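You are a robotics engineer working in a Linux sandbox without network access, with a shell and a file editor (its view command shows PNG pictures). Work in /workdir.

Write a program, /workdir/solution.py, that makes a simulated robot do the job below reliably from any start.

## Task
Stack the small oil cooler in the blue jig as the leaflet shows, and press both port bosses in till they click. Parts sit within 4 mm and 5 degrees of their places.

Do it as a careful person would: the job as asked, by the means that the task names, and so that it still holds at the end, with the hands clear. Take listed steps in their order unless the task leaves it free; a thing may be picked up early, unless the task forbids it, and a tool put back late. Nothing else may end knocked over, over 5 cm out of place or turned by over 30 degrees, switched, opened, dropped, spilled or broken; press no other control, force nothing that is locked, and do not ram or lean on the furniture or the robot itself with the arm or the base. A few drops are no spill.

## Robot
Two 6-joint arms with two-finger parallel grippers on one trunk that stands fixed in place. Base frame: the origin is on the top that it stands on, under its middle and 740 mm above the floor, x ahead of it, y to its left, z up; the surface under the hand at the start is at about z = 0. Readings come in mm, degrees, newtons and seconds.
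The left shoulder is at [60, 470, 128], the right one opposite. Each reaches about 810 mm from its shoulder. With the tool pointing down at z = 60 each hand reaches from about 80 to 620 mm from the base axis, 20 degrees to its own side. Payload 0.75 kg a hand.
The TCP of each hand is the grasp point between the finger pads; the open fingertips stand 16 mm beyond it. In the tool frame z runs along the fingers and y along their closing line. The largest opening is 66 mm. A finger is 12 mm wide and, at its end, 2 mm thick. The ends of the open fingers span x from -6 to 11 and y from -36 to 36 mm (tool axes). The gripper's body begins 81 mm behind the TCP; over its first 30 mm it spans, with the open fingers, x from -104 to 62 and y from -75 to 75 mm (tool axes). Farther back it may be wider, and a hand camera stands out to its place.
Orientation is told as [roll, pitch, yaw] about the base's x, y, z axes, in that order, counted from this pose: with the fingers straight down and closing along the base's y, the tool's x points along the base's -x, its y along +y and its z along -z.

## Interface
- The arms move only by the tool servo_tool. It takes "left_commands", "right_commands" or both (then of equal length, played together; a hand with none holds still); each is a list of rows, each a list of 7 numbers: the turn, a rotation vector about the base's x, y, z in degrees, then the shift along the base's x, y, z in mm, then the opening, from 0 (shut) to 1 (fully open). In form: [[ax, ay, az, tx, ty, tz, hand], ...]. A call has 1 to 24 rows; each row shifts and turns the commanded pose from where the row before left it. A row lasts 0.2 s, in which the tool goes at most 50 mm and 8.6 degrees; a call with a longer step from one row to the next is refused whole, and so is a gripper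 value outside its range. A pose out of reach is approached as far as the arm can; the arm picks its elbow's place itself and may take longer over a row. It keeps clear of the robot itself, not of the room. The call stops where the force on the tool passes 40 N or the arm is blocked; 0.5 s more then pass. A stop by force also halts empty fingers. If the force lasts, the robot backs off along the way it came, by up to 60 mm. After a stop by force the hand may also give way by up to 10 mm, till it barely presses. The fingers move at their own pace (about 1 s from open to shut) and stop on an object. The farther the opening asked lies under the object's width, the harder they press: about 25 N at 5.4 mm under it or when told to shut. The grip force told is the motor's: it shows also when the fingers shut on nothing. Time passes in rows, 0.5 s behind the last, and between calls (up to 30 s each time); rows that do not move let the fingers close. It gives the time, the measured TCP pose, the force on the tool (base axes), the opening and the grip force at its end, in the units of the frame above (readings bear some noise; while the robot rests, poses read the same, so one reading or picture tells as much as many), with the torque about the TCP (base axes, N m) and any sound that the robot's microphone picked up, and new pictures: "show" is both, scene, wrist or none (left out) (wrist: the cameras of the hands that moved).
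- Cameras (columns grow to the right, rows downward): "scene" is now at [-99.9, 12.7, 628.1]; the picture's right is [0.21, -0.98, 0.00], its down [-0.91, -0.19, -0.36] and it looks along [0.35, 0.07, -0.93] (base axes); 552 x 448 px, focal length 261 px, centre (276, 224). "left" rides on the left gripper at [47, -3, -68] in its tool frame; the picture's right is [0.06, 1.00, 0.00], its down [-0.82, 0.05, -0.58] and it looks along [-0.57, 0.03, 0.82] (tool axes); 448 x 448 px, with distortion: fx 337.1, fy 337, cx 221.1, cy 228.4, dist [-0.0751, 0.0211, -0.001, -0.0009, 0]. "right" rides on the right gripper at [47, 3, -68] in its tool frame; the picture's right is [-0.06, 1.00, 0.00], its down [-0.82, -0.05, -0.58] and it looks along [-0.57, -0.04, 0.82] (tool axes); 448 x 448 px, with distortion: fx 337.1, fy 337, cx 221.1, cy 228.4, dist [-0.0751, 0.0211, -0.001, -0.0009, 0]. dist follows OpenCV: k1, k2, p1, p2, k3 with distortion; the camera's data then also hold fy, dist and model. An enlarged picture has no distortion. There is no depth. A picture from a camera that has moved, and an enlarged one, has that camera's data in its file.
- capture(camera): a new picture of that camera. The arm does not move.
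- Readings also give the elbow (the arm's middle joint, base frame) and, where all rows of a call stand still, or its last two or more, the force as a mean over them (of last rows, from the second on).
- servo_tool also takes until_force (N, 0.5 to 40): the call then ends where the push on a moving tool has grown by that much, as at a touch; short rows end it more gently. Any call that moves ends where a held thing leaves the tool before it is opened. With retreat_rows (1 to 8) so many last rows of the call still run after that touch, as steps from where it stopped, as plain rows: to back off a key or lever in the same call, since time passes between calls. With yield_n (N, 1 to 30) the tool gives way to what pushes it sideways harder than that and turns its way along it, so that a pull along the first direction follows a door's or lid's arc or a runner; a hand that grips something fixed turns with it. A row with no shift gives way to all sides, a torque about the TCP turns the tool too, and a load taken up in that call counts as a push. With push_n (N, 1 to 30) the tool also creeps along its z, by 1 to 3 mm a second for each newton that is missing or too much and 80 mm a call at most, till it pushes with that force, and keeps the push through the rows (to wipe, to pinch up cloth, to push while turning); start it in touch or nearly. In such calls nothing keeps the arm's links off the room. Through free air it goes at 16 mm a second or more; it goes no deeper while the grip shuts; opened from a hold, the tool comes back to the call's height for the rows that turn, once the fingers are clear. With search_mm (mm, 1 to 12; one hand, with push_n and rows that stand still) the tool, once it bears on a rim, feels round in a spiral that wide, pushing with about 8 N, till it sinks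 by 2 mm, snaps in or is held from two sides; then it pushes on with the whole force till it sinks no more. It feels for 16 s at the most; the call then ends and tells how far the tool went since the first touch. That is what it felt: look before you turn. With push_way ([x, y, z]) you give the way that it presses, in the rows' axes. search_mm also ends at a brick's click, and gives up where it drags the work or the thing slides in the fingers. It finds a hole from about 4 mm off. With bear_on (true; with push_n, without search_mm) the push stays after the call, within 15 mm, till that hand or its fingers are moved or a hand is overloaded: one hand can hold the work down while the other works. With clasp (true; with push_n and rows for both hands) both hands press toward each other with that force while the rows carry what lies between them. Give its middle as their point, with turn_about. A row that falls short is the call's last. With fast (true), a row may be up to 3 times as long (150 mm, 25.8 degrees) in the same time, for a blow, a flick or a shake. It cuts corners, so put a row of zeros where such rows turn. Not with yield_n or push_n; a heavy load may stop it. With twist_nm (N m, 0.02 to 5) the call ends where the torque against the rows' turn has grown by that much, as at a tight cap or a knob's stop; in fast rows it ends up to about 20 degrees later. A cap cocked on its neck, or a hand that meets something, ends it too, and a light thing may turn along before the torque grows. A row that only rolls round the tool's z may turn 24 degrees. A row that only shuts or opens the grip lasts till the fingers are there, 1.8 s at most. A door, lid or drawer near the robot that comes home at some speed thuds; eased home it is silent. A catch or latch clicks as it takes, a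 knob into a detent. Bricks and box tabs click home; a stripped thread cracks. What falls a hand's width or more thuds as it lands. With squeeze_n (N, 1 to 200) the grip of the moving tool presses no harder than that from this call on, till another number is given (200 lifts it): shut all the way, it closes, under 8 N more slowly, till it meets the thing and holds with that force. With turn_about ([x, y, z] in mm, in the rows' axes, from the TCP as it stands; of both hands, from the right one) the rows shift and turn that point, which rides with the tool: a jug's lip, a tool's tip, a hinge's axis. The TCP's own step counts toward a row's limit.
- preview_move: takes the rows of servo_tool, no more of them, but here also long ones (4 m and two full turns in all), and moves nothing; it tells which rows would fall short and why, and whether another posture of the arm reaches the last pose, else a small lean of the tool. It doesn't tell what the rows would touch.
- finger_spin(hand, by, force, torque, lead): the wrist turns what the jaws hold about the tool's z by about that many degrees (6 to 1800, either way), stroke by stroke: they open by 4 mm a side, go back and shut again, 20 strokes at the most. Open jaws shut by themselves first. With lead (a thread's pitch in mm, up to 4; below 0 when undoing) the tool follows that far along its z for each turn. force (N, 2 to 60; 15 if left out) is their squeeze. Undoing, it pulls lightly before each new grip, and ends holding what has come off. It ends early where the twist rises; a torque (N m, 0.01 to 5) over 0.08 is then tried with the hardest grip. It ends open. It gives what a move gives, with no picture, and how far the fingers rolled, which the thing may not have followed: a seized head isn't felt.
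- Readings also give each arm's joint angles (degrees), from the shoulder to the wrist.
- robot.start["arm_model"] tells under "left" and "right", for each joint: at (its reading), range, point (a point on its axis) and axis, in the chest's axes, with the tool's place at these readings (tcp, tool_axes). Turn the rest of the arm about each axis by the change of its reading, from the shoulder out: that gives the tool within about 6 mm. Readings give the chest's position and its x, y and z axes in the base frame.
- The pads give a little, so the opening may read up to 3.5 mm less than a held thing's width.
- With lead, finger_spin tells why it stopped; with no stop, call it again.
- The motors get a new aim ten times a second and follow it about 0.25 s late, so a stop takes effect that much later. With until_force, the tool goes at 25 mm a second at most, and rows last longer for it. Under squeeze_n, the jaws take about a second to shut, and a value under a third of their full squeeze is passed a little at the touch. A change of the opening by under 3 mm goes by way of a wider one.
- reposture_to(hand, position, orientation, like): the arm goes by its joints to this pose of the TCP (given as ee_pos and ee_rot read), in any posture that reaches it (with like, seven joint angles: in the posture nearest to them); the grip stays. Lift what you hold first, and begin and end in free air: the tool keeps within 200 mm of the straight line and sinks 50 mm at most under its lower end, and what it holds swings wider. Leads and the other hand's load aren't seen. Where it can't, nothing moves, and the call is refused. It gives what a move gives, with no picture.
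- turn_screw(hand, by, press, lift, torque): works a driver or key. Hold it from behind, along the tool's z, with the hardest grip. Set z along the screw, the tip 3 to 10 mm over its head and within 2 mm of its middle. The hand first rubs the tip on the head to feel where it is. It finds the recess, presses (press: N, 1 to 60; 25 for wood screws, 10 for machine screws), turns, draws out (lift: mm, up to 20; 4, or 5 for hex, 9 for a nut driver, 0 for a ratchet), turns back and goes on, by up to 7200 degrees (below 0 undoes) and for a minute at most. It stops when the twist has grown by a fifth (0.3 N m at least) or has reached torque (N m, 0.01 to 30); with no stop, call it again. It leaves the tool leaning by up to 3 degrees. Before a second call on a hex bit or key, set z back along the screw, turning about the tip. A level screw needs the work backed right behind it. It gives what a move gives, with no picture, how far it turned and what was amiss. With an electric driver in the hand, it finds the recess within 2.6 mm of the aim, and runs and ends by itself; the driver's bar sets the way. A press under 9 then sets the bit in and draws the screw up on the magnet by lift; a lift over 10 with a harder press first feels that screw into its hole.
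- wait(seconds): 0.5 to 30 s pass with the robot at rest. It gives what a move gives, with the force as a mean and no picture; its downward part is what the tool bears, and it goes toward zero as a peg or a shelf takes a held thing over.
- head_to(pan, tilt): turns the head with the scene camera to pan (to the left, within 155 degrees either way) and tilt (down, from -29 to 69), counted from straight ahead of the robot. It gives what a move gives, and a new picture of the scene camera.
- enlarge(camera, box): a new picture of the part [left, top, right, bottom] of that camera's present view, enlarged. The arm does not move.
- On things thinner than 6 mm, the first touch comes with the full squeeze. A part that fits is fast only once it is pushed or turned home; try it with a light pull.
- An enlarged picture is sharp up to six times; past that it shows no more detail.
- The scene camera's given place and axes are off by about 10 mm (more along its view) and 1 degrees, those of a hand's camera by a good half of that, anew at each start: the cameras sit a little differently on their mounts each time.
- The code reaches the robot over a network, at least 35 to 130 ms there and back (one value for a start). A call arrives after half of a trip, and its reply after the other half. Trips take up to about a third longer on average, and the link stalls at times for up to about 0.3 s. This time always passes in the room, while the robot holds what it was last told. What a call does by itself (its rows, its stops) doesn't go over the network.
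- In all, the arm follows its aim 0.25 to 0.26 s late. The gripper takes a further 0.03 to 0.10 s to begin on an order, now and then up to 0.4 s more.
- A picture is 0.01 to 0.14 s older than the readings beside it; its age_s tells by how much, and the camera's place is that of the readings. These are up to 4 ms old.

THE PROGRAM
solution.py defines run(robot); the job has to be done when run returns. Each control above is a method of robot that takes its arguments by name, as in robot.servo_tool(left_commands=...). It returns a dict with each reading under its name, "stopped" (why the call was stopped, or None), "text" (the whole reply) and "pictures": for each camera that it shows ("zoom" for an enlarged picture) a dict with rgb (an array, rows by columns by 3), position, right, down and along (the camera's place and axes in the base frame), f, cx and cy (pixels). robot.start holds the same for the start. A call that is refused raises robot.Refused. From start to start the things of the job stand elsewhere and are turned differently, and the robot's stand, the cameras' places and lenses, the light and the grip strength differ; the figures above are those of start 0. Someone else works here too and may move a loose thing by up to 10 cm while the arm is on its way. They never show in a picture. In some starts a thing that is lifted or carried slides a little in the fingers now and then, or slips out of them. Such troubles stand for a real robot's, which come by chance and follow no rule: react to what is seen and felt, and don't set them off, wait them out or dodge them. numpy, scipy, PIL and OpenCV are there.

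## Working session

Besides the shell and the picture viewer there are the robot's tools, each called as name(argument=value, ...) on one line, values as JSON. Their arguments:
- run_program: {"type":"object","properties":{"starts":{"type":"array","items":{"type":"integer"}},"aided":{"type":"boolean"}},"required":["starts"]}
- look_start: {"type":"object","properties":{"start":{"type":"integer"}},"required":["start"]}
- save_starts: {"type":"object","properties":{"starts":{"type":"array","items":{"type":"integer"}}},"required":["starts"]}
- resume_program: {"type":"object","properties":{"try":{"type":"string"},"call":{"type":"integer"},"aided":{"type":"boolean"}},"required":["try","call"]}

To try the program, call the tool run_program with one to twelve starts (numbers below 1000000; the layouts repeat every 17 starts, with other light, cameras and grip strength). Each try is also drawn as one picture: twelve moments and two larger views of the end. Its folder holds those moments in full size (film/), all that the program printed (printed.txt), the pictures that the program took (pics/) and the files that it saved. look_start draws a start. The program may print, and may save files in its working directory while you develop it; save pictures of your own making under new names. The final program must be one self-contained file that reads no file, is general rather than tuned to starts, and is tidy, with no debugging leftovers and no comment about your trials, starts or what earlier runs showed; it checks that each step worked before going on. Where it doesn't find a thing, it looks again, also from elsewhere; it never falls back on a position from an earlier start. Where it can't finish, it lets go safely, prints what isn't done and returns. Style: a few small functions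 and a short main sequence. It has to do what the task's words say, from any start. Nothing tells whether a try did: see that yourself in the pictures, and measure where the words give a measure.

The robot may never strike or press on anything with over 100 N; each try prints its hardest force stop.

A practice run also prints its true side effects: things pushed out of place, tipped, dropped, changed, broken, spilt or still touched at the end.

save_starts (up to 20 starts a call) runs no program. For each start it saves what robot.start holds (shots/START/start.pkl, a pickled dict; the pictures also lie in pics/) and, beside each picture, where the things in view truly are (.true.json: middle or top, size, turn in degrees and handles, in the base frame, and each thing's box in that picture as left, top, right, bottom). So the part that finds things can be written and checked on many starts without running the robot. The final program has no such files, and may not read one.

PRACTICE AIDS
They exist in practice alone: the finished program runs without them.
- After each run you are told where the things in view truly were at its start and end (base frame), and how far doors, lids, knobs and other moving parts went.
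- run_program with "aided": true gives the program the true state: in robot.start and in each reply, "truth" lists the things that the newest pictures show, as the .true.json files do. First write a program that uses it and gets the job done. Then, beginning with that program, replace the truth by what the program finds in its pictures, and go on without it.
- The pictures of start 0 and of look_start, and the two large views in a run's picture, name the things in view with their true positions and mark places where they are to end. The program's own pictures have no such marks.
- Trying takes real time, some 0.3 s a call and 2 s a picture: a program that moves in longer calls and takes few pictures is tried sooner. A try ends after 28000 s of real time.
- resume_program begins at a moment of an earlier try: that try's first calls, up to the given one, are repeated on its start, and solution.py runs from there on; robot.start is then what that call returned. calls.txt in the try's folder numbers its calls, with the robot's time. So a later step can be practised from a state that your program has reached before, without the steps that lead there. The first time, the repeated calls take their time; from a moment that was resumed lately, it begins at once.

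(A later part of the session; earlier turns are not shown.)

```bash
cd /workdir; cat src/a_geom.py src/b_vision.py src/c_parts.py
```

```text
import itertools

import cv2
import numpy as np
from scipy.spatial.transform import Rotation

cv2.setNumThreads(1)
DEG = np.pi / 180


# ---------------------------------------------------------------- poses (4 x 4, mm)

def pose(x=0.0, y=0.0, z=0.0, rx=0.0, ry=0.0, rz=0.0):
    """A shift and a rotation vector in degrees, as a matrix."""
    m = np.eye(4)
    m[:3, :3] = cv2.Rodrigues(np.array([rx, ry, rz], float) * DEG)[0]
    m[:3, 3] = x, y, z
    return m


def twist(m):
    """The six numbers that pose() takes."""
    return np.r_[m[:3, 3], Rotation.from_matrix(m[:3, :3]).as_rotvec(degrees=True)]


def inv(m):
    out = np.eye(4)
    out[:3, :3] = m[:3, :3].T
    out[:3, 3] = -m[:3, :3].T @ m[:3, 3]
    return out


def apply(m, points):
    return np.asarray(points, float) @ m[:3, :3].T + m[:3, 3]


def yaw_of(m):
    return np.arctan2(m[1, 0], m[0, 0]) / DEG


def frame(position, *axes):
    m = np.eye(4)
    m[:3, :3] = Rotation.from_matrix(np.column_stack(axes)).as_matrix()
    m[:3, 3] = position
    return m


def cloud(xs, ys, zs):
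    return np.array(list(itertools.product(xs, ys, zs)), float)


def raised(m, height):
    return pose(z=height) @ m


def unit(v):
    return v / np.maximum(np.linalg.norm(v, axis=-1, keepdims=True), 1e-9)


# ---------------------------------------------------------------- outlines and their fit to pictures

# What a picture does on crossing an edge outward, as a direction in Lab colour; ANY takes every contrast.
ANY, DARK, LIGHT, GREY, YELLOW = (0, 0, 0), (1, 0, 0), (-1, 0, 0), (0, 0.4, 1.6), (-0.4, 0, -0.9)


def line(a, b, out=(0, 0, 0), cue=ANY, step=3.0, trim=1.0):
    """Samples of an edge; each row holds a point, the tangent, the outward side and the colour cue."""
    a, b = np.array(a, float), np.array(b, float)
    length = np.linalg.norm(b - a)
    n = max(1, round((length - 2 * trim) / step))
    along = trim + (np.arange(n) + 0.5) / n * (length - 2 * trim)
    tangent = (b - a) / length
    return np.c_[a + along[:, None] * tangent, np.tile(np.r_[tangent, out, cue], (n, 1))]


def rectangle(x, y, z, length, width, cue=ANY, step=3.0, trim=1.0):
    a, b = length / 2, width / 2
    return np.vstack([line((x - a, y + s * b, z), (x + a, y + s * b, z), (0, s, 0), cue, step, trim) for s in (-1, 1)]
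                     + [line((x + s * a, y - b, z), (x + s * a, y + b, z), (s, 0, 0), cue, step, trim) for s in (-1, 1)])


def uprights(length, width, z0, z1, cue=ANY, step=3.0):
    return np.vstack([line((s * length / 2, t * width / 2, z0), (s * length / 2, t * width / 2, z1), (s, t, 0), cue, step)
                      for s in (-1, 1) for t in (-1, 1)])


def circle(x, y, z, radius, cue=ANY, n=24):
    a = np.arange(n) * 2 * np.pi / n
    out = np.c_[np.cos(a), np.sin(a), 0 * a]
    return np.c_[out * radius + (x, y, z), np.cross((0, 0, 1), out), out, np.tile(cue, (n, 1))]


def moved(m, edges):
    r = m[:3, :3].T
    return np.c_[apply(m, edges[:, :3]), edges[:, 3:6] @ r, edges[:, 6:9] @ r, edges[:, 9:]]


def block(m, length, width, z0, z1):
    """A box as six planes (n, d); inside, n.p + d is negative."""
    planes = np.array([[1, 0, 0, -length / 2], [-1, 0, 0, -length / 2], [0, 1, 0, -width / 2],
                       [0, -1, 0, -width / 2], [0, 0, 1, -z1], [0, 0, -1, z0]], float)
    return planes @ inv(m)


def hidden(points, eye, solids):
    """Which points lie behind one of the convex solids."""
    if not len(solids):
        return np.zeros(len(points), bool)
    planes = np.array(solids)
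    start = planes[..., :3] @ points.T + planes[..., 3:]
    rate = (planes[..., :3] @ eye + planes[..., 3])[..., None] - start
    t = -start / np.where(abs(rate) < 1e-9, 1e-9, rate)
    enter = np.where(rate < 0, t, 0).max(1).clip(0)
    leave = np.where(rate >= 0, t, 1).min(1).clip(None, 1)
    return (enter < leave).any(0)


class View:
    """A picture with its lens, its camera's pose and its colour gradients."""

    def __init__(self, picture, camera=None):
        self.rgb = picture["rgb"]
        self.camera = camera if camera is not None else frame(
            picture["position"], picture["right"], picture["down"], picture["along"])
        self.focal = np.array([picture["f"], picture.get("fy", picture["f"])])
        self.centre = np.array([picture["cx"], picture["cy"]]) - 0.5
        self.dist = np.array(picture.get("dist", np.zeros(5)), float)
        self.size = np.array(self.rgb.shape[1::-1])
        lab = cv2.cvtColor(self.rgb.astype("f4") / 255, cv2.COLOR_RGB2Lab)
        self.lab = lab * np.float32([2.0, 2.5, 2.5])
        smooth = cv2.GaussianBlur(self.lab, (0, 0), 0.8)
        self.slopes = [cv2.Scharr(smooth, cv2.CV_32F, *d, scale=1 / 32) for d in ((1, 0), (0, 1))]

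    def project(self, points):
        local = (points - self.camera[:3, 3]) @ self.camera[:3, :3]
        xy = (local[..., :2] / np.maximum(local[..., 2:], 1.0)).clip(-3, 3)
        if self.dist.any():
            k1, k2, p1, p2, k3 = self.dist
            x, y, r2 = xy[..., :1], xy[..., 1:], (xy ** 2).sum(-1, keepdims=True).clip(None, 1.5)
            xy = xy * (1 + r2 * (k1 + r2 * (k2 + r2 * k3))) + 2 * (p2 * x + p1 * y) * xy + r2 * (p2, p1)
        return xy * self.focal + self.centre

    def inside(self, pixels, margin=3):
        return ((pixels > margin) & (pixels < self.size - 1 - margin)).all(-1)

    def scale(self, point):
        """Pixels per millimetre at a point."""
        return self.focal[0] / max((point - self.camera[:3, 3]) @ self.camera[:3, 2], 1.0)

    def sight(self, edges, solids, margin=3):
        """The visible samples of the edges, their pixels and their outward normals in the picture."""
        pixels = self.project(edges[:, :3])
        keep = self.inside(pixels, margin)
        keep[keep] = ~hidden(edges[keep, :3], self.camera[:3, 3], solids)
        edges, pixels = edges[keep], pixels[keep]
        normal = unit(self.project(edges[:, :3] + 0.1 * edges[:, 3:6]) - pixels)[:, ::-1] * (1, -1)
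        side = ((self.project(edges[:, :3] + 0.1 * edges[:, 6:9]) - pixels) * normal).sum(1)
        return edges, pixels, normal * np.where(side < 0, -1, 1)[:, None]

    def contrast(self, pixels, normal, cue):
        """How clearly (0 to 1) an edge of that direction and cue runs through each pixel; pixels is N x K x 2."""
        gx, gy = (cv2.remap(g, pixels.astype("f4"), None, cv2.INTER_LINEAR) for g in self.slopes)
        nx, ny = (normal[:, i, None, None].astype("f4") for i in (0, 1))
        across, along = gx * nx + gy * ny, gy * nx - gx * ny
        size = np.sqrt(np.einsum("nkc,nkc->nk", across, across))
        cued = np.einsum("nkc,nc->nk", across, cue.astype("f4"))
        strength = np.where(cue.any(1)[:, None], cued, size) - 0.7 * np.sqrt(np.einsum("nkc,nkc->nk", along, along))
        strength = (strength - 0.7).clip(0)
        return strength / (strength + 6)

    def peaks(self, pixels, normal, cue, reach):
        """Offsets and clarities of the five clearest edges across each sample."""
        steps = np.arange(-int(reach) - 4, int(reach) + 5)
        c = self.contrast(pixels[:, None] + steps[:, None] * normal[:, None], normal, cue)
        left, mid, right = c[:, :-2], c[:, 1:-1], c[:, 2:]
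        clarity = mid * ((mid > left) & (mid >= right))
        offset = steps[1:-1] + 0.5 * (right - left) / np.maximum(2 * mid - left - right, 1e-6)
        best = np.argsort(-clarity, 1)[:, :5]
        return np.take_along_axis(offset, best, 1).clip(-999, 999), np.take_along_axis(clarity, best, 1)


def matches(view, edges, solids, blur):
    """For the visible samples: their points, normals, offsets to the picture's edges, and weights."""
    edges, pixels, normal = view.sight(edges, solids)
    if not len(edges):
        return None
    offset, clarity = view.peaks(pixels, normal, edges[:, 9:], 2.5 * blur)
    odds = clarity ** 2 * np.exp(-0.5 * (offset / blur) ** 2)
    total = odds.sum(1)
    return edges[:, :3], normal, (odds * offset).sum(1) / (total + 1e-9), total / (total + 0.04)


def refine(edges, guess, views, solids=(), own=(), spread=(5, 5, 5, 2, 2, 2), prior=None, blur=2.0):
    """Fits the pose of a model to the pictures' edges, first loosely (blur, mm), then tightly.

    spread is how far the pose may be from the prior, in the model's axes; own are the model's solids, which move
    with it. Gives the pose, the share of the visible outline that was found, and the pose's covariance.
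    """
    prior = guess if prior is None else prior
    stiffness = np.linalg.inv(covariance(spread))
    for width in np.r_[np.geomspace(blur, 0.25, 7), 0.25, 0.25]:
        hessian, gradient, weights = stiffness.copy(), stiffness @ twist(inv(guess) @ prior), []
        placed, blocking = moved(guess, edges), list(solids) + [s @ inv(guess) for s in own]
        for view in views:
            sigma = max(0.9, width * view.scale(placed[:, :3].mean(0)))
            found = matches(view, placed, blocking, sigma)
            if found is None:
                continue
            points, normal, offset, weight = found
            pixels = view.project(points)
            pull = np.stack([((view.project(points + 0.01 * axis) - pixels) * normal).sum(1) * 100
                             for axis in guess[:3, :3].T], 1)
            jacobian = np.c_[pull, np.cross(apply(inv(guess), points), pull) * DEG]
            weighted = jacobian.T * weight / (1.5 * sigma) ** 2
            hessian += weighted @ jacobian
            gradient += weighted @ offset
            weights.extend(weight)
        guess = guess @ pose(*np.linalg.solve(hessian, gradient))
    share = np.mean(weights) if len(weights) >= 8 else 0.0
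    return guess, share, np.linalg.inv(stiffness + (hessian - stiffness) / 12)


def covariance(spread):
    return spread if np.ndim(spread) == 2 else np.diag(np.square(np.array(spread, float)))


def fit(edges, guess, view, solids, own, spread):
    """Like refine, from as many starts as the spread calls for."""
    spread = covariance(spread)
    sizes, ways = np.linalg.eigh(spread[:3, :3])
    shifts = cloud(*[(0, -1.4 * s, 1.4 * s) if s > 2.4 else [0] for s in np.sqrt(sizes)]) @ ways.T
    shifts = shifts[abs(shifts @ unit((guess[:3, 3] - view.camera[:3, 3]) @ guess[:3, :3])).argsort()][:13]
    turns = cloud(*[s * np.arange(-2, 3) if s > 4 else [0] for s in np.sqrt(np.diag(spread)[3:])])

    def worth(found):
        change = twist(inv(guess) @ found[0])
        return found[1] - 0.01 * change @ np.linalg.solve(spread, change)

    blur = np.sqrt(sizes[-1]).clip(1.2, 2.5)
    return max((refine(edges, guess @ pose(*shift, *turn), [view], solids, own, spread, guess, blur)
                for shift in shifts for turn in turns), key=worth)


class Plan:
    """A level patch at height z as the views show it from above, for trying a model at every place in it."""

    def __init__(self, views, middle, half, z, cell, solids=()):
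        self.z, self.cell, self.eye, self.maps, self.layers = z, cell, views[0].camera[:3, 3], {}, []
        self.half = np.int32(np.ceil(np.ones(2) * half / cell))
        self.middle = np.array(middle[:2], float)
        x, y = np.meshgrid(*(m + cell * np.arange(-h, h + 1) for m, h in zip(self.middle, self.half)), indexing="ij")
        points = np.dstack([x, y, np.full_like(x, z)])
        free = ~hidden(points[::4, ::4].reshape(-1, 3), self.eye, solids).reshape(x[::4, ::4].shape)
        free = cv2.resize(cv2.erode(np.uint8(free), None), x.shape[::-1]) > 0
        for view in views:
            pixels = view.project(points).astype("f4")
            source = cv2.GaussianBlur(view.lab, (0, 0), max(0.4, 0.4 * cell * view.scale(np.r_[self.middle, z])))
            lab = cv2.remap(source, pixels, None, cv2.INTER_LINEAR, borderMode=cv2.BORDER_REPLICATE)
            slopes = [cv2.Scharr(lab, cv2.CV_32F, *d, scale=1 / 32) for d in ((0, 1), (1, 0))]
            self.layers.append((*slopes, view.inside(pixels) & free))

    def contrast(self, cue, sector):
        sector %= 16 if any(cue) else 8
        if (cue, sector) not in self.maps:
            c, s = np.float32(np.cos(sector * np.pi / 8)), np.float32(np.sin(sector * np.pi / 8))
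            best = 0
            for gx, gy, seen in self.layers:
                across, along = gx * c + gy * s, gy * c - gx * s
                size = across @ np.float32(cue) if any(cue) else np.sqrt(np.einsum("ijc,ijc->ij", across, across))
                size = (size - 0.7 * np.sqrt(np.einsum("ijc,ijc->ij", along, along)) - 1).clip(0) * seen
                best = np.maximum(best, size / (size + 6))
            self.maps[cue, sector] = cv2.GaussianBlur(cv2.dilate(best, None), (0, 0), 0.7)
        return self.maps[cue, sector]

    def search(self, edges, guess, span, turns, own=(), count=4, apart=8.0):
        """The best few (score, pose) within span of the guess, which stands at the patch's middle."""
        span = np.int32(np.ones(2) * span / self.cell)
        scores = np.zeros((len(turns), *(2 * span + 1)), "f4")
        for score, turn in zip(scores, turns):
            m = guess @ pose(rz=turn)
            placed = moved(m, edges)
            placed = placed[~hidden(placed[:, :3], self.eye, [s @ inv(m) for s in own])]
            flat, ahead, aside = (self.onto(placed[:, :3] + 0.1 * d) for d in (0, placed[:, 3:6], placed[:, 6:9]))
            normal = unit(ahead - flat)[:, ::-1] * (1, -1)
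            normal *= np.where(((aside - flat) * normal).sum(1) < 0, -1, 1)[:, None]
            sectors = np.int32(np.round(np.arctan2(normal[:, 1], normal[:, 0]) * 8 / np.pi))
            corners = np.int32(np.round((flat - self.middle) / self.cell)) + self.half - span
            for (i, j), sector, cue in zip(corners, sectors, placed[:, 9:]):
                if min(i, j) >= 0 and i <= 2 * (self.half - span)[0] and j <= 2 * (self.half - span)[1]:
                    score += self.contrast(tuple(cue), sector)[i:i + score.shape[0], j:j + score.shape[1]]
            score /= max(len(placed), 1)
        top, found, r = scores.max(0), [], int(apart / self.cell)
        for _ in range(count):
            i, j = np.unravel_index(top.argmax(), top.shape)
            shift = (np.array([i, j]) - span) * self.cell
            found.append((top[i, j], pose(*shift) @ guess @ pose(rz=turns[scores[:, i, j].argmax()])))
            top[max(0, i - r):i + r + 1, max(0, j - r):j + r + 1] = 0
        return found

    def onto(self, points):
        ray = points - self.eye
        return self.eye[:2] + ray[:, :2] * ((self.z - self.eye[2]) / np.minimum(ray[:, 2:], -1))


# ---------------------------------------------------------------- the parts (origin: middle of the underside, x along the row)

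class Shape:
    """A part's length, width and height, its outline, the solids that hide things, and the turns to look for."""

    def __init__(self, size, edges, solids=None, turns=range(0, 180, 3)):
        self.size, self.edges, self.turns = np.array(size, float), np.vstack(edges), turns
        self.solids = solids or [block(HERE, size[0] - 0.4, size[1] - 0.4, 0.2, size[2] - 0.2)]
        self.corners = cloud((-0.5, -0.25, 0, 0.25, 0.5), (-0.5, 0, 0.5), (0, 0.5, 1)) * size

    def outline(self, eye):
        """The edges to look for from a point nearby, in the part's own axes."""
        return self.edges


class Strip(Shape):
    """A tall, thin part with rounded long edges and bevelled ends."""

    def __init__(self, size, edges, radius, bevel):
        length, width, height = size
        super().__init__(size, edges, [block(HERE, length - 0.5, width - 2 * radius - 0.5, 2.5, height - 2.5),
                                       block(HERE, length - 2 * radius - 0.5, width - 0.5, 2.5, height - 2.5)])
        self.radius, self.bevel = radius, bevel

    def outline(self, eye):
        height, middles = self.size[2], np.r_[self.size[:2] / 2 - self.radius, 0]
        rim = np.vstack([rectangle(0, 0, 0, *self.size[:2], ANY, 2, self.radius), circle(0, 0, 0, self.radius, ANY, 16)[1::2]])
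        rim[-8:, :3] += np.sign(rim[-8:, 6:9]) * middles
        facing = np.sum(rim[:, 6:9] * (eye - rim[:, :3]), 1)
        bottom, top, shoulder = rim.copy(), rim.copy(), np.array([0, 0, 2.3 * self.bevel])
        bottom[:, :3] += np.where(facing[:, None] < 0.43 * eye[2], shoulder, -self.bevel * rim[:, 6:9])
        top[:, :3] += (0, 0, height) - np.where(facing[:, None] > 0.43 * (height - eye[2]), shoulder, self.bevel * rim[:, 6:9])
        sides = [line(middle + self.radius * out + (0, 0, 3), middle + self.radius * out + (0, 0, height - 3), out)
                 for middle in cloud((-1, 1), (-1, 1), [0]) * middles
                 for out in unit(np.cross(eye - middle, [(0, 0, 1), (0, 0, -1)])) if (out * middle >= 0).all()]
        return np.vstack([self.edges, bottom[facing > 0], top, *sides])


HERE = np.eye(4)
TUBE_SLOTS, PLATE_SLOTS = (-47.5, -28.5, -9.5, 9.5, 28.5, 47.5), (-64.5, 64.5)
FIN_GAPS, PORTS = (-57, -38, -19, 0, 19, 38, 57), (-48.2, 48.2)
RACK_TUBES, RACK_PLATES, RACK_FINS = (-75, -45, -15, 15, 45, 75), (-105, 105), (-90, -60, -30, 0, 30, 60, 90)
JIG_FLOOR, RACK_FLOOR, SLOT_DEPTH, HEADER_FLOOR = 10.0, 6.0, 22.0, 8.0
STOPS = [(s * 87, 0, 12.5, 40) for s in (-1, 1)] + [(s * 62.7, t * 33.7, 25, 12.5) for s in (-1, 1) for t in (-1, 1)]


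def slots(z, tube, width):
    return ([rectangle(x, 0, z, tube, width, DARK, 4) for x in TUBE_SLOTS]
            + [rectangle(x, 0, z, tube - 4, width, DARK, 4) for x in PLATE_SLOTS])


def crate(length, width, height, cue=ANY):
    return [rectangle(0, 0, height, length, width, cue, 4), rectangle(0, 0, 0, length, width, cue, 6),
            uprights(length, width, 0, height, cue, 6)]


JIG = Shape((240, 120, 24),
            [rectangle(0, 0, 9.5, 240, 119.6, GREY, 6), rectangle(0, 0, 1, 240, 119.6, DARK, 8),
             rectangle(0, -49.1, 10.1, 70.5, 12.3, YELLOW)]
            + [rectangle(x, y, z, a, b, DARK, 6) for x, y, a, b in STOPS for z in (10.1, 22.6)],
            [block(HERE, 239, 119, 1.3, 9)] + [block(pose(x, y), a - 0.3, b - 0.3, 10.2, 22.5) for x, y, a, b in STOPS],
            range(0, 360, 3))
TANK = Shape((160, 54, 30), [rectangle(0, 0, 30, 160, 54, GREY, 4), rectangle(0, 0, 0, 160, 54, ANY, 6),
                             *slots(30, 11.7, 39.5)])
HEADER = Shape((160, 54, 13), [rectangle(0, 0, 13, 160, 54, GREY, 4), rectangle(0, 0, 0, 160, 54, ANY, 6),
                               rectangle(0, 0, 8, 154.2, 48, LIGHT, 6), *slots(8, 9.4, 37.4)],
               [block(HERE, 159.6, 53.6, 0.2, 7.8)] + [block(pose(0, s * 25.7), 159, 2, 0, 12.7) for s in (-1, 1)]
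               + [block(pose(s * 78.7), 2, 53, 0, 12.7) for s in (-1, 1)])
COVER = Shape((153.5, 47, 30.5), [rectangle(0, 0, 30.5, 153.5, 47, GREY, 4), *crate(153.5, 47, 30.5)[1:],
                                  *[circle(x, 0, 30.5, 9.6, ANY) for x in PORTS]])
BOSS = Shape((26.5, 26.5, 24), [circle(0, 0, 24, 13.2, GREY), circle(0, 0, 24, 6.4, DARK, 16)],
             [block(pose(rz=turn), 18, 18, 0, 23.8) for turn in (0, 45)], [0])
TUBE = Strip((8, 36, 116), [rectangle(0, y, 116, 4, 6, DARK, 2.5, 0.8) for y in (-11, -3.65, 3.65, 11)], 3, 1)
PLATE = Strip((4, 36, 116), [rectangle(0, 0, 115.3, 4, 36, ANY, 3, 1)], 0.5, 1)
FIN = Strip((10, 36, 80), [rectangle(0, 0, 80, 10, 36, ANY, 3, 1)], 0.2, 0)
TUBE_RACK = Shape((250, 70, 26.5), crate(250, 70, 26.5, DARK))
FIN_RACK = Shape((219.5, 69.5, 27), crate(219.5, 69.5, 27, DARK))
LEAN = pose(rx=-30)
LEAFLET = Shape((426, 160, 261), [moved(pose(y=-80) @ LEAN @ pose(z=151, rx=90), rectangle(0, 0, 0, 426, 302, LIGHT, 6))],
                [block(pose(y=-80) @ LEAN @ pose(y=20.5), 425, 40, 1, 301)], range(-130, -50, 2))


def joined(base, items):
    """A shape with further (shape, pose) standing in it."""
    size = np.r_[base.size[:2], max([base.size[2]] + [m[2, 3] + shape.size[2] for shape, m in items])]
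    return Shape(size, [base.edges] + [moved(m, shape.edges) for shape, m in items],
                 base.solids + [s @ inv(m) for shape, m in items for s in shape.solids], base.turns)


def stock(shape, places, z=RACK_FLOOR):
    return [(shape, pose(x, 0, z)) for x in places]
```

```bash
cd /workdir; cat src/d_arm.py src/f_hand.py src/h_plan.py
```

```text
# ---------------------------------------------------------------- an arm with soft, sticky joints

JOINTS = [0, 1, 3, 4, 5, 6]
FULL_GAP = 66.0
DOWN = np.diag([-1.0, 1, -1, 1])
BAND = np.array([0.13, 1.05, 0.35, 0.14, 0.22, 0.17])       # degrees that friction holds each joint back
SCATTER = np.array([0.04, 0.1, 0.1, 0.07, 0.1, 0.1])        # degrees by which a small step of each joint may miss


class Trouble(Exception):
    """A step that did not work out."""


def between(a, b, share):
    """The pose part of the way from a to b, on a straight line."""
    step = share * offset(a, b)
    m = pose(0, 0, 0, *step[3:]) @ a
    m[:3, 3] = a[:3, 3] + step[:3]
    return m


def offset(a, b):
    """The shift and the turn, in the base's axes, that take pose a to pose b."""
    return np.r_[b[:3, 3] - a[:3, 3], twist(b @ inv(a))[3:]]


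class Arm:
    """Moves the true tool, which lies off the read one by a shift and by a bias of the wrist's joints."""

    def __init__(self, robot, side):
        self.robot, self.side = robot, side
        model = robot.start["arm_model"][side]
        chest = frame(robot.start["chest position"], *robot.start["chest axes"])
        self.zero, self.limits = np.array(model["at"])[JOINTS], np.array(model["range"])[JOINTS].T
        self.points = apply(chest, model["point"])[JOINTS]
        self.axes = unit(np.array(model["axis"])[JOINTS] @ chest[:3, :3].T)
        self.home = chest @ frame(model["tcp"], *model["tool_axes"])
        self.shift, self.bias, self.opening, self.sounds = np.zeros(3), np.zeros(6), FULL_GAP, ""
        self.friction = np.c_[np.zeros(6), BAND]
        self.doubt = np.array([np.diag([0.3, 0.12 * band]) ** 2 for band in BAND])
        self.note(robot.start)
        self.aim = self.forward(self.joints)[0]

    def forward(self, joints):
        """The read pose of the tool, and its shift and turn per degree of each joint."""
        m, axes, points = np.eye(4), [], []
        for axis, point, angle in zip(self.axes, self.points, joints - self.zero):
            axes.append(m[:3, :3] @ axis)
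            points.append(apply(m, point))
            turn = pose(0, 0, 0, *(angle * axis))
            turn[:3, 3] = point - turn[:3, :3] @ point
            m = m @ turn
        m = m @ self.home
        return m, np.vstack([np.cross(axes, m[:3, 3] - points).T * DEG, np.transpose(axes)])

    def inverse(self, target, joints):
        for _ in range(20):
            m, jacobian = self.forward(joints)
            step = np.linalg.solve(jacobian, offset(m, target))
            joints = joints + step * min(1, 25 / max(abs(step).max(), 1e-9))
            if abs(step).max() < 0.02:
                return joints
        raise Trouble(f"the {self.side} arm does not reach")

    def tool_at(self, joints):
        return pose(*self.shift) @ self.forward(joints + self.bias)[0]

    def joints_for(self, target, near=None):
        """The read joint angles that put the true tool at a pose, with the elbow up."""
        if near is None:
            wrist = apply(target, (0, 0, -200)) - self.points[0]
            waist = -np.arctan2(wrist[1], wrist[0]) / DEG
            near = np.array([waist, 0, 80, 0, 90, (waist + yaw_of(target @ DOWN) + 180) % 360 - 180])
        return self.inverse(pose(*-self.shift) @ target, near + self.bias) - self.bias

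    @property
    def tool(self):
        return self.tool_at(self.joints)

    def correct(self, seen, truth):
        """Learns that something fixed to the hand, or seen by it, is at truth and not at seen."""
        wanted = truth @ inv(seen) @ self.tool
        for _ in range(3):
            m, jacobian = self.forward(self.joints + self.bias)
            self.bias = self.bias + np.r_[0, 0, 0, np.linalg.solve(jacobian[3:, 3:], offset(m, wanted)[3:])]
        self.shift = self.shift + offset(self.tool, wanted)[:3]

    def note(self, reply):
        read = pose(*reply[self.side + "_ee_pos"])
        read[:3, :3] = Rotation.from_euler("xyz", reply[self.side + "_ee_rot"], degrees=True).as_matrix()
        self.reply, self.gap = reply, reply[self.side + "_finger_gap"]
        self.joints = self.inverse(read @ DOWN, np.array(reply[self.side + "_joint angles"])[JOINTS])

    def row(self, step):
        return [*map(float, np.roll(step, 3)), float(self.opening / FULL_GAP)]

    def play(self, aims, **options):
        """Sends the motors through these aims; tells whether they ran to the end."""
        rows = []
        for aim in aims:
            step = offset(self.aim, aim)
            parts = int(max(np.linalg.norm(step[:3]) / 49, np.linalg.norm(step[3:]) / 8.5)) + 1
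            rows += [self.row(step / parts)] * parts
            self.aim = aim
        for i in range(0, len(rows), 24):
            self.note(self.robot.servo_tool(**{self.side + "_commands": rows[i:i + 24]}, **options))
            self.sounds += str(self.reply.get("heard", ""))
            if self.reply["stopped"] or "out of reach" in self.reply["text"]:
                self.aim = self.forward(self.joints)[0]
                self.doubt[:, 0, 0] += 0.5
                return False
        return True

    def drive(self, track, free=True):
        """Runs through joint angles, each joint led by its friction, and takes most of the lead off at the end."""
        sag, band = self.friction.T
        before, aims, way, travel = self.joints, [], np.zeros(6), 0
        for joints in track:
            step = joints - before
            turned = np.where(abs(step) > 0.004, np.sign(step), way)
            if not aims and turned[:3].any():
                aims.append(before + sag + band * turned)
            way, before, travel = turned, joints, travel + abs(step).max()
            aims.append(joints + sag + band * way)
        aims += [aims[-1], before + sag + 0.4 * band * way]
        if not self.play([self.forward(aim)[0] for aim in aims]):
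            raise Trouble(f"the {self.side} arm did not get there: {self.reply['stopped'] or 'out of reach'}")
        if free:
            self.learn(before - self.joints, way, travel)

    def learn(self, lag, way, travel):
        """Updates each moved joint's sag and friction from how far it fell short."""
        self.doubt[:, 0, 0] += (SCATTER * min(0.8 + 0.1 * travel, 4)) ** 2
        for j in np.flatnonzero(way):
            row = np.array([1, way[j]])
            gain = self.doubt[j] @ row / (row @ self.doubt[j] @ row + SCATTER[j] ** 2)
            self.friction[j] += gain * np.clip(lag[j], -1, 1)
            self.doubt[j] += np.diag([0, (0.01 * BAND[j]) ** 2]) - np.outer(gain, row @ self.doubt[j])

    def straight(self, target, speed, joints=None):
        """The joint angles, a row apart, along a straight line to a true pose; speed is in mm/s."""
        track = [self.joints if joints is None else joints]
        start = self.tool_at(track[0])
        step = offset(start, target)
        rows = int(5 * max(np.linalg.norm(step[:3]), 5 * np.linalg.norm(step[3:])) / speed) + 1
        for share in np.linspace(0, 1, rows + 1)[1:]:
            track.append(self.joints_for(between(start, target, share), track[-1]))
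        return track[1:]

    def follow(self, track, free=True):
        """Drives along a track, easing into its end."""
        last = track[-1] - (track[-2] if len(track) > 1 else self.joints)
        if abs(last).max() > 0.7:
            track = track[:-1] + [track[-1] - share * last for share in (0.35, 0.1, 0)]
        self.drive(track, free)

    def move(self, target, speed=120, free=True):
        self.follow(self.straight(target, speed), free)

    def settle(self, target, point=(0, 0, 0), allowed=(0.6, 0.6, 1.5, 0.7, 0.7, 0.7), tries=6):
        """Nudges the fewest joints till a point of the tool is within the allowed shift and turn of its place."""
        for _ in range(tries):
            tool, jacobian = self.tool, self.forward(self.joints + self.bias)[1]
            error = offset(tool @ pose(*point), target @ pose(*point)) / allowed
            if abs(error).max() < 1:
                break
            jacobian[:3] += np.cross(jacobian[3:].T * DEG, tool[:3, :3] @ point).T
            jacobian /= np.array(allowed)[:, None]
            steps = [used * (np.linalg.pinv(jacobian * used) @ error) for used in itertools.product((0, 1), repeat=6)]
            self.drive([self.joints + min(steps, key=lambda step: np.sum((error - jacobian @ step) ** 2)
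                                          + np.sum((jacobian * SCATTER * (step != 0)) ** 2))])

    def grip(self, opening):
        self.opening = opening
        self.play([self.aim])


# ---------------------------------------------------------------- a hand with its camera

TIP, PAD = np.array([3.0, 0, 16]), np.array([3.0, 0, 11])
BODY = np.vstack([cloud((-20, -7, 7, 20), np.linspace(-76, 76, 9), (-68, -100)),                # rail
                  cloud((30, 40, 51, 62), (-9, 9), (-72, -84, -95)),                            # camera
                  cloud(np.linspace(-108, -50, 6), (-23, 23), (-85, -110, -135)),               # housing opposite it
                  cloud((-35, 35), (-35, 35), (-120, -145, -170, -200, -230))])                 # wrist


def finger_edges(gap):
    """The fingers' outline as their camera sees it, in the tool's axes."""
    edges = []
    for s in (-1, 1):
        near, outer, far = np.array([(8, s * gap / 2, 16), (8, s * (gap / 2 + 1.5), 16), (-1.9, s * gap / 2, 16)])
        edges += [line(outer, outer + (5.15, s * 11.7, -26), (0, s, 1), DARK, 1.5),
                  line(far, far + (-9.45, s * 2.65, -26), (-1, 0, 0), DARK, 1.5), line(near, far, (0, 0, 1), DARK, 1)]
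    return np.vstack(edges)


def finger_solids(gap):
    return [np.array([[0, 0, 1, -16.5], [0, 0, -1, -70], [1, 0, 0.3, -13.3], [-1, 0, 0.4, -8.9],
                      [0, -s, 0, gap / 2 - 0.3], [0, s, 0.5, -gap / 2 - 10]]) for s in (-1, 1)]


def body_solids(gap):
    return ([block(HERE, 46, 156, -102, -66), block(pose(50), 26, 22, -97, -70), block(pose(-64), 92, 50, -137, -83),
             block(HERE, 72, 72, -260, -100)] + [block(pose(y=s * (gap / 2 + 13)), 62, 24, -66, -33) for s in (-1, 1)])


def finger_points(gap):
    g = gap / 2
    return np.vstack([cloud((-2, 8), (-g - 2, g + 2), [16]), cloud((-12, 0, 14), (-g - 14, -g - 2, g + 2, g + 14), [-10]),
                      cloud((-30, -15, 0, 15, 30), (-g - 23, -g - 3, g + 3, g + 23), (-35, -55))])


class Hand(Arm):
    """An arm with its camera's pose in the tool (eye) and the thing that it holds, at the pose hold in the tool."""

    def __init__(self, robot, side):
        super().__init__(robot, side)
        self.eye = inv(self.tool) @ View(robot.start["pictures"][side]).camera
        self.thing, self.hold, self.place, self.fixes = None, None, None, {}

    @property
    def load(self):
        """The pose of the held thing."""
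        return self.tool @ self.hold

    def view(self):
        return View(self.robot.capture(camera=self.side)["pictures"][self.side], self.tool @ self.eye)

    def solids(self, whole=False):
        """The fingers, or the whole gripper, as things that hide others."""
        gap, back = self.gap + (2 if self.thing else 0), inv(self.tool)
        return [s @ back for s in finger_solids(gap) + (body_solids(gap) if whole else [])]

    def find_fingers(self):
        """Measures where the camera sits on the gripper, from the open fingers in its picture."""
        view, edges = self.view(), finger_edges(self.gap)
        view.camera = self.eye
        fits = [refine(edges, pose(*start), [view], spread=(8, 8, 8, 0.3, 0.3, 0.3), prior=HERE, blur=3)
                for start in cloud((-6, 0, 6), (-6, 0, 6), (-6, 6))]
        m, share, _ = max(fits, key=lambda found: found[1])
        if share > 0.75:
            self.eye = inv(m) @ self.eye
        return share > 0.75

    def work_at(self, place):
        """Takes up the corrections that were last found at this place; tells whether there are any."""
        self.fixes[self.place] = self.shift, self.bias
        self.place = place
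        self.shift, self.bias = self.fixes.get(place, (self.shift, self.bias))
        return place in self.fixes

    def outside(self):
        """Points on the gripper and on what it holds, in the tool's axes."""
        if not self.thing:
            return np.vstack([BODY, finger_points(self.opening)])
        return np.vstack([BODY, finger_points(self.gap), apply(self.hold, self.thing.shape.corners)])


# ---------------------------------------------------------------- choosing grasps and routes

# Where the pads may take each part, (along its length, height); the first is the best.
GRIPS = {TANK: [(0, 17), (-22, 17), (22, 17)], HEADER: [(0, 9), (-22, 9), (22, 9)], COVER: [(0, 18), (-18, 18), (18, 18)],
         BOSS: [(0, 19)], TUBE: [(0, 76), (0, 91), (0, 106)], PLATE: [(0, 76), (0, 91), (0, 106)], FIN: [(0, 75)]}
PITCHES = (0, 10, 20, 30, 40, -10, -20)
CARRY = 145.0


def clearance(points, obstacles):
    planes = np.array(obstacles)
    return (planes[..., :3] @ points.T + planes[..., 3:]).max(1).min()


def leeway(hand, joints):
    """Degrees to the nearest joint limit; a stretched elbow and a straight wrist count as limits."""
    return min((joints - hand.limits[0]).min(), (hand.limits[1] - joints).min(), joints[2] - 32, joints[4] - 15)


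def posture(hand, tool):
    """The joint angles for a pose, or None where it is not well in reach."""
    try:
        joints = hand.joints_for(tool)
    except Trouble:
        return None
    return joints if leeway(hand, joints) > 6 else None


def sweep(stops, step):
    """Postures at even steps from the first of some through the others."""
    return [q for a, b in zip(stops, stops[1:])
            for q in np.linspace(a, b, int(abs((b - a) / (1, 1, 1.3, 1.8, 1.8, 1.8)).max() / step) + 2)[1:]]


def robot_allows(hand, postures):
    """Asks the robot whether it would go through these postures without meeting itself."""
    aims = [hand.aim] + [hand.forward(q)[0] for q in postures]
    rows = [hand.row(offset(a, b)) for a, b in zip(aims, aims[1:])]
    return "would fall short" not in hand.robot.preview_move(**{hand.side + "_commands": rows})["text"]


def routes(bench, hand, start, goal):
    """Ways from one posture to another, those first that keep hand and load clear of everything."""
    side = np.sign(hand.points[0, 1])
    over = [posture(hand, raised(hand.tool_at(q), 70)) for q in (start, goal)]
    vias = [[]] + [[q] for q in over if q is not None] + [[q for q in over if q is not None]]
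    for x, y, z in ((220, 260, 310), (120, 230, 290), (280, 380, 330)):
        via = posture(hand, pose(x, side * y, z) @ DOWN)
        vias.append([np.r_[via[:3], (start + goal)[3] / 2, via[4], (start + goal)[5] / 2]])
    points, obstacles = hand.outside(), ROBOT + bench.solids()

    def cost(stops):
        track = sweep(stops, 2.5)
        room = np.array([clearance(apply(hand.tool_at(q), points), obstacles) for q in track])
        return 0.15 * len(track) + 2 * (10 - room.min()).clip(0) + 0.1 * (30 - room).clip(0).sum()

    return sorted([[start, *via, goal] for via in vias], key=cost)


def travel(bench, hand, tool):
    """Takes the hand through free air to a pose."""
    for stops in routes(bench, hand, hand.joints, hand.joints_for(tool)):
        track = sweep(stops, 4.0)
        if robot_allows(hand, track[::-1][::len(track) // 20 + 1][::-1]):
            return hand.follow([hand.joints + 0.4 * (track[0] - hand.joints)] + track)
    raise Trouble(f"the {hand.side} arm has no way there")


def opening_for(shape):
    return min(FULL_GAP, shape.size[1] + 18)


def stations(hand, shape, place, grasp, height, obstacles):
    """For each turn in which the part looks the same at this place: (cost, turn, posture above, posture there)."""
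    found = []
    for turn in range(0, 360, 20 if shape is BOSS else 180):
        tool = place @ pose(rz=turn) @ grasp
        body, fingers = (clearance(apply(tool, points), obstacles) for points in (BODY, finger_points(opening_for(shape))))
        low = posture(hand, tool) if body > 7 and fingers > 2 and apply(tool, BODY)[:, 2].min() > 15 else None
        high = posture(hand, raised(tool, height - place[2, 3])) if low is not None else None
        if high is not None:
            tight = max(0, 20 - min(leeway(hand, low), leeway(hand, high))) + max(0, low[2] - 145)
            found.append((max(0, 25 - body) + 2 * max(0, 12 - fingers) + tight + abs(low[5]) / 30, turn, high, low))
    return sorted(found, key=lambda station: station[0])[:4]


def choose(bench, hands, things, seat):
    """Picks one of some like parts, and the hand and the grasp by which it gets to a seat.

    Gives these, the part's turn in the seat, and a height from which it can come down there.
    """
    shape, near = things[0].shape, [t for t in bench.group(bench.jig) if t not in things]
    height = max([t.pose[2, 3] + t.shape.size[2] for t in near] + [seat[2, 3]]) + 18
    ways = []
    for hand, pitch, (rank, (x, z)) in itertools.product(hands, PITCHES, enumerate(GRIPS[shape])):
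        grasp = pose(x, 0, z, ry=-pitch) @ DOWN @ pose(*-PAD)
        ends = stations(hand, shape, seat, grasp, height, ROBOT + bench.solids())
        for thing in things if ends else []:
            starts = stations(hand, shape, thing.pose, grasp, CARRY, ROBOT + bench.solids(thing))
            cost = abs(pitch - 4) * 0.6 + 4 * rank + 5 * (hand.place is None)
            ways += [(cost + a[0] + b[0], thing, hand, grasp, a, b) for a in starts for b in ends]
    for _, thing, hand, grasp, (_, turn, *start), (_, end_turn, *end) in sorted(ways, key=lambda way: way[0])[:80]:
        tool = hand.tool_at(start[1])
        around = [posture(hand, pose(x, y, -8) @ tool) for x, y in ((14, 0), (0, 14), (-14, 0), (0, -14))]
        if all(q is not None for q in around) and robot_allows(
                hand, sweep([hand.joints, start[0]], 30) + around + sweep([start[1], start[0], *end], 30)):
            thing.local = thing.local @ pose(rz=turn)
            return thing, hand, grasp, end_turn, height
    raise Trouble(f"no hand can take the {things[0].name} to its place")
```

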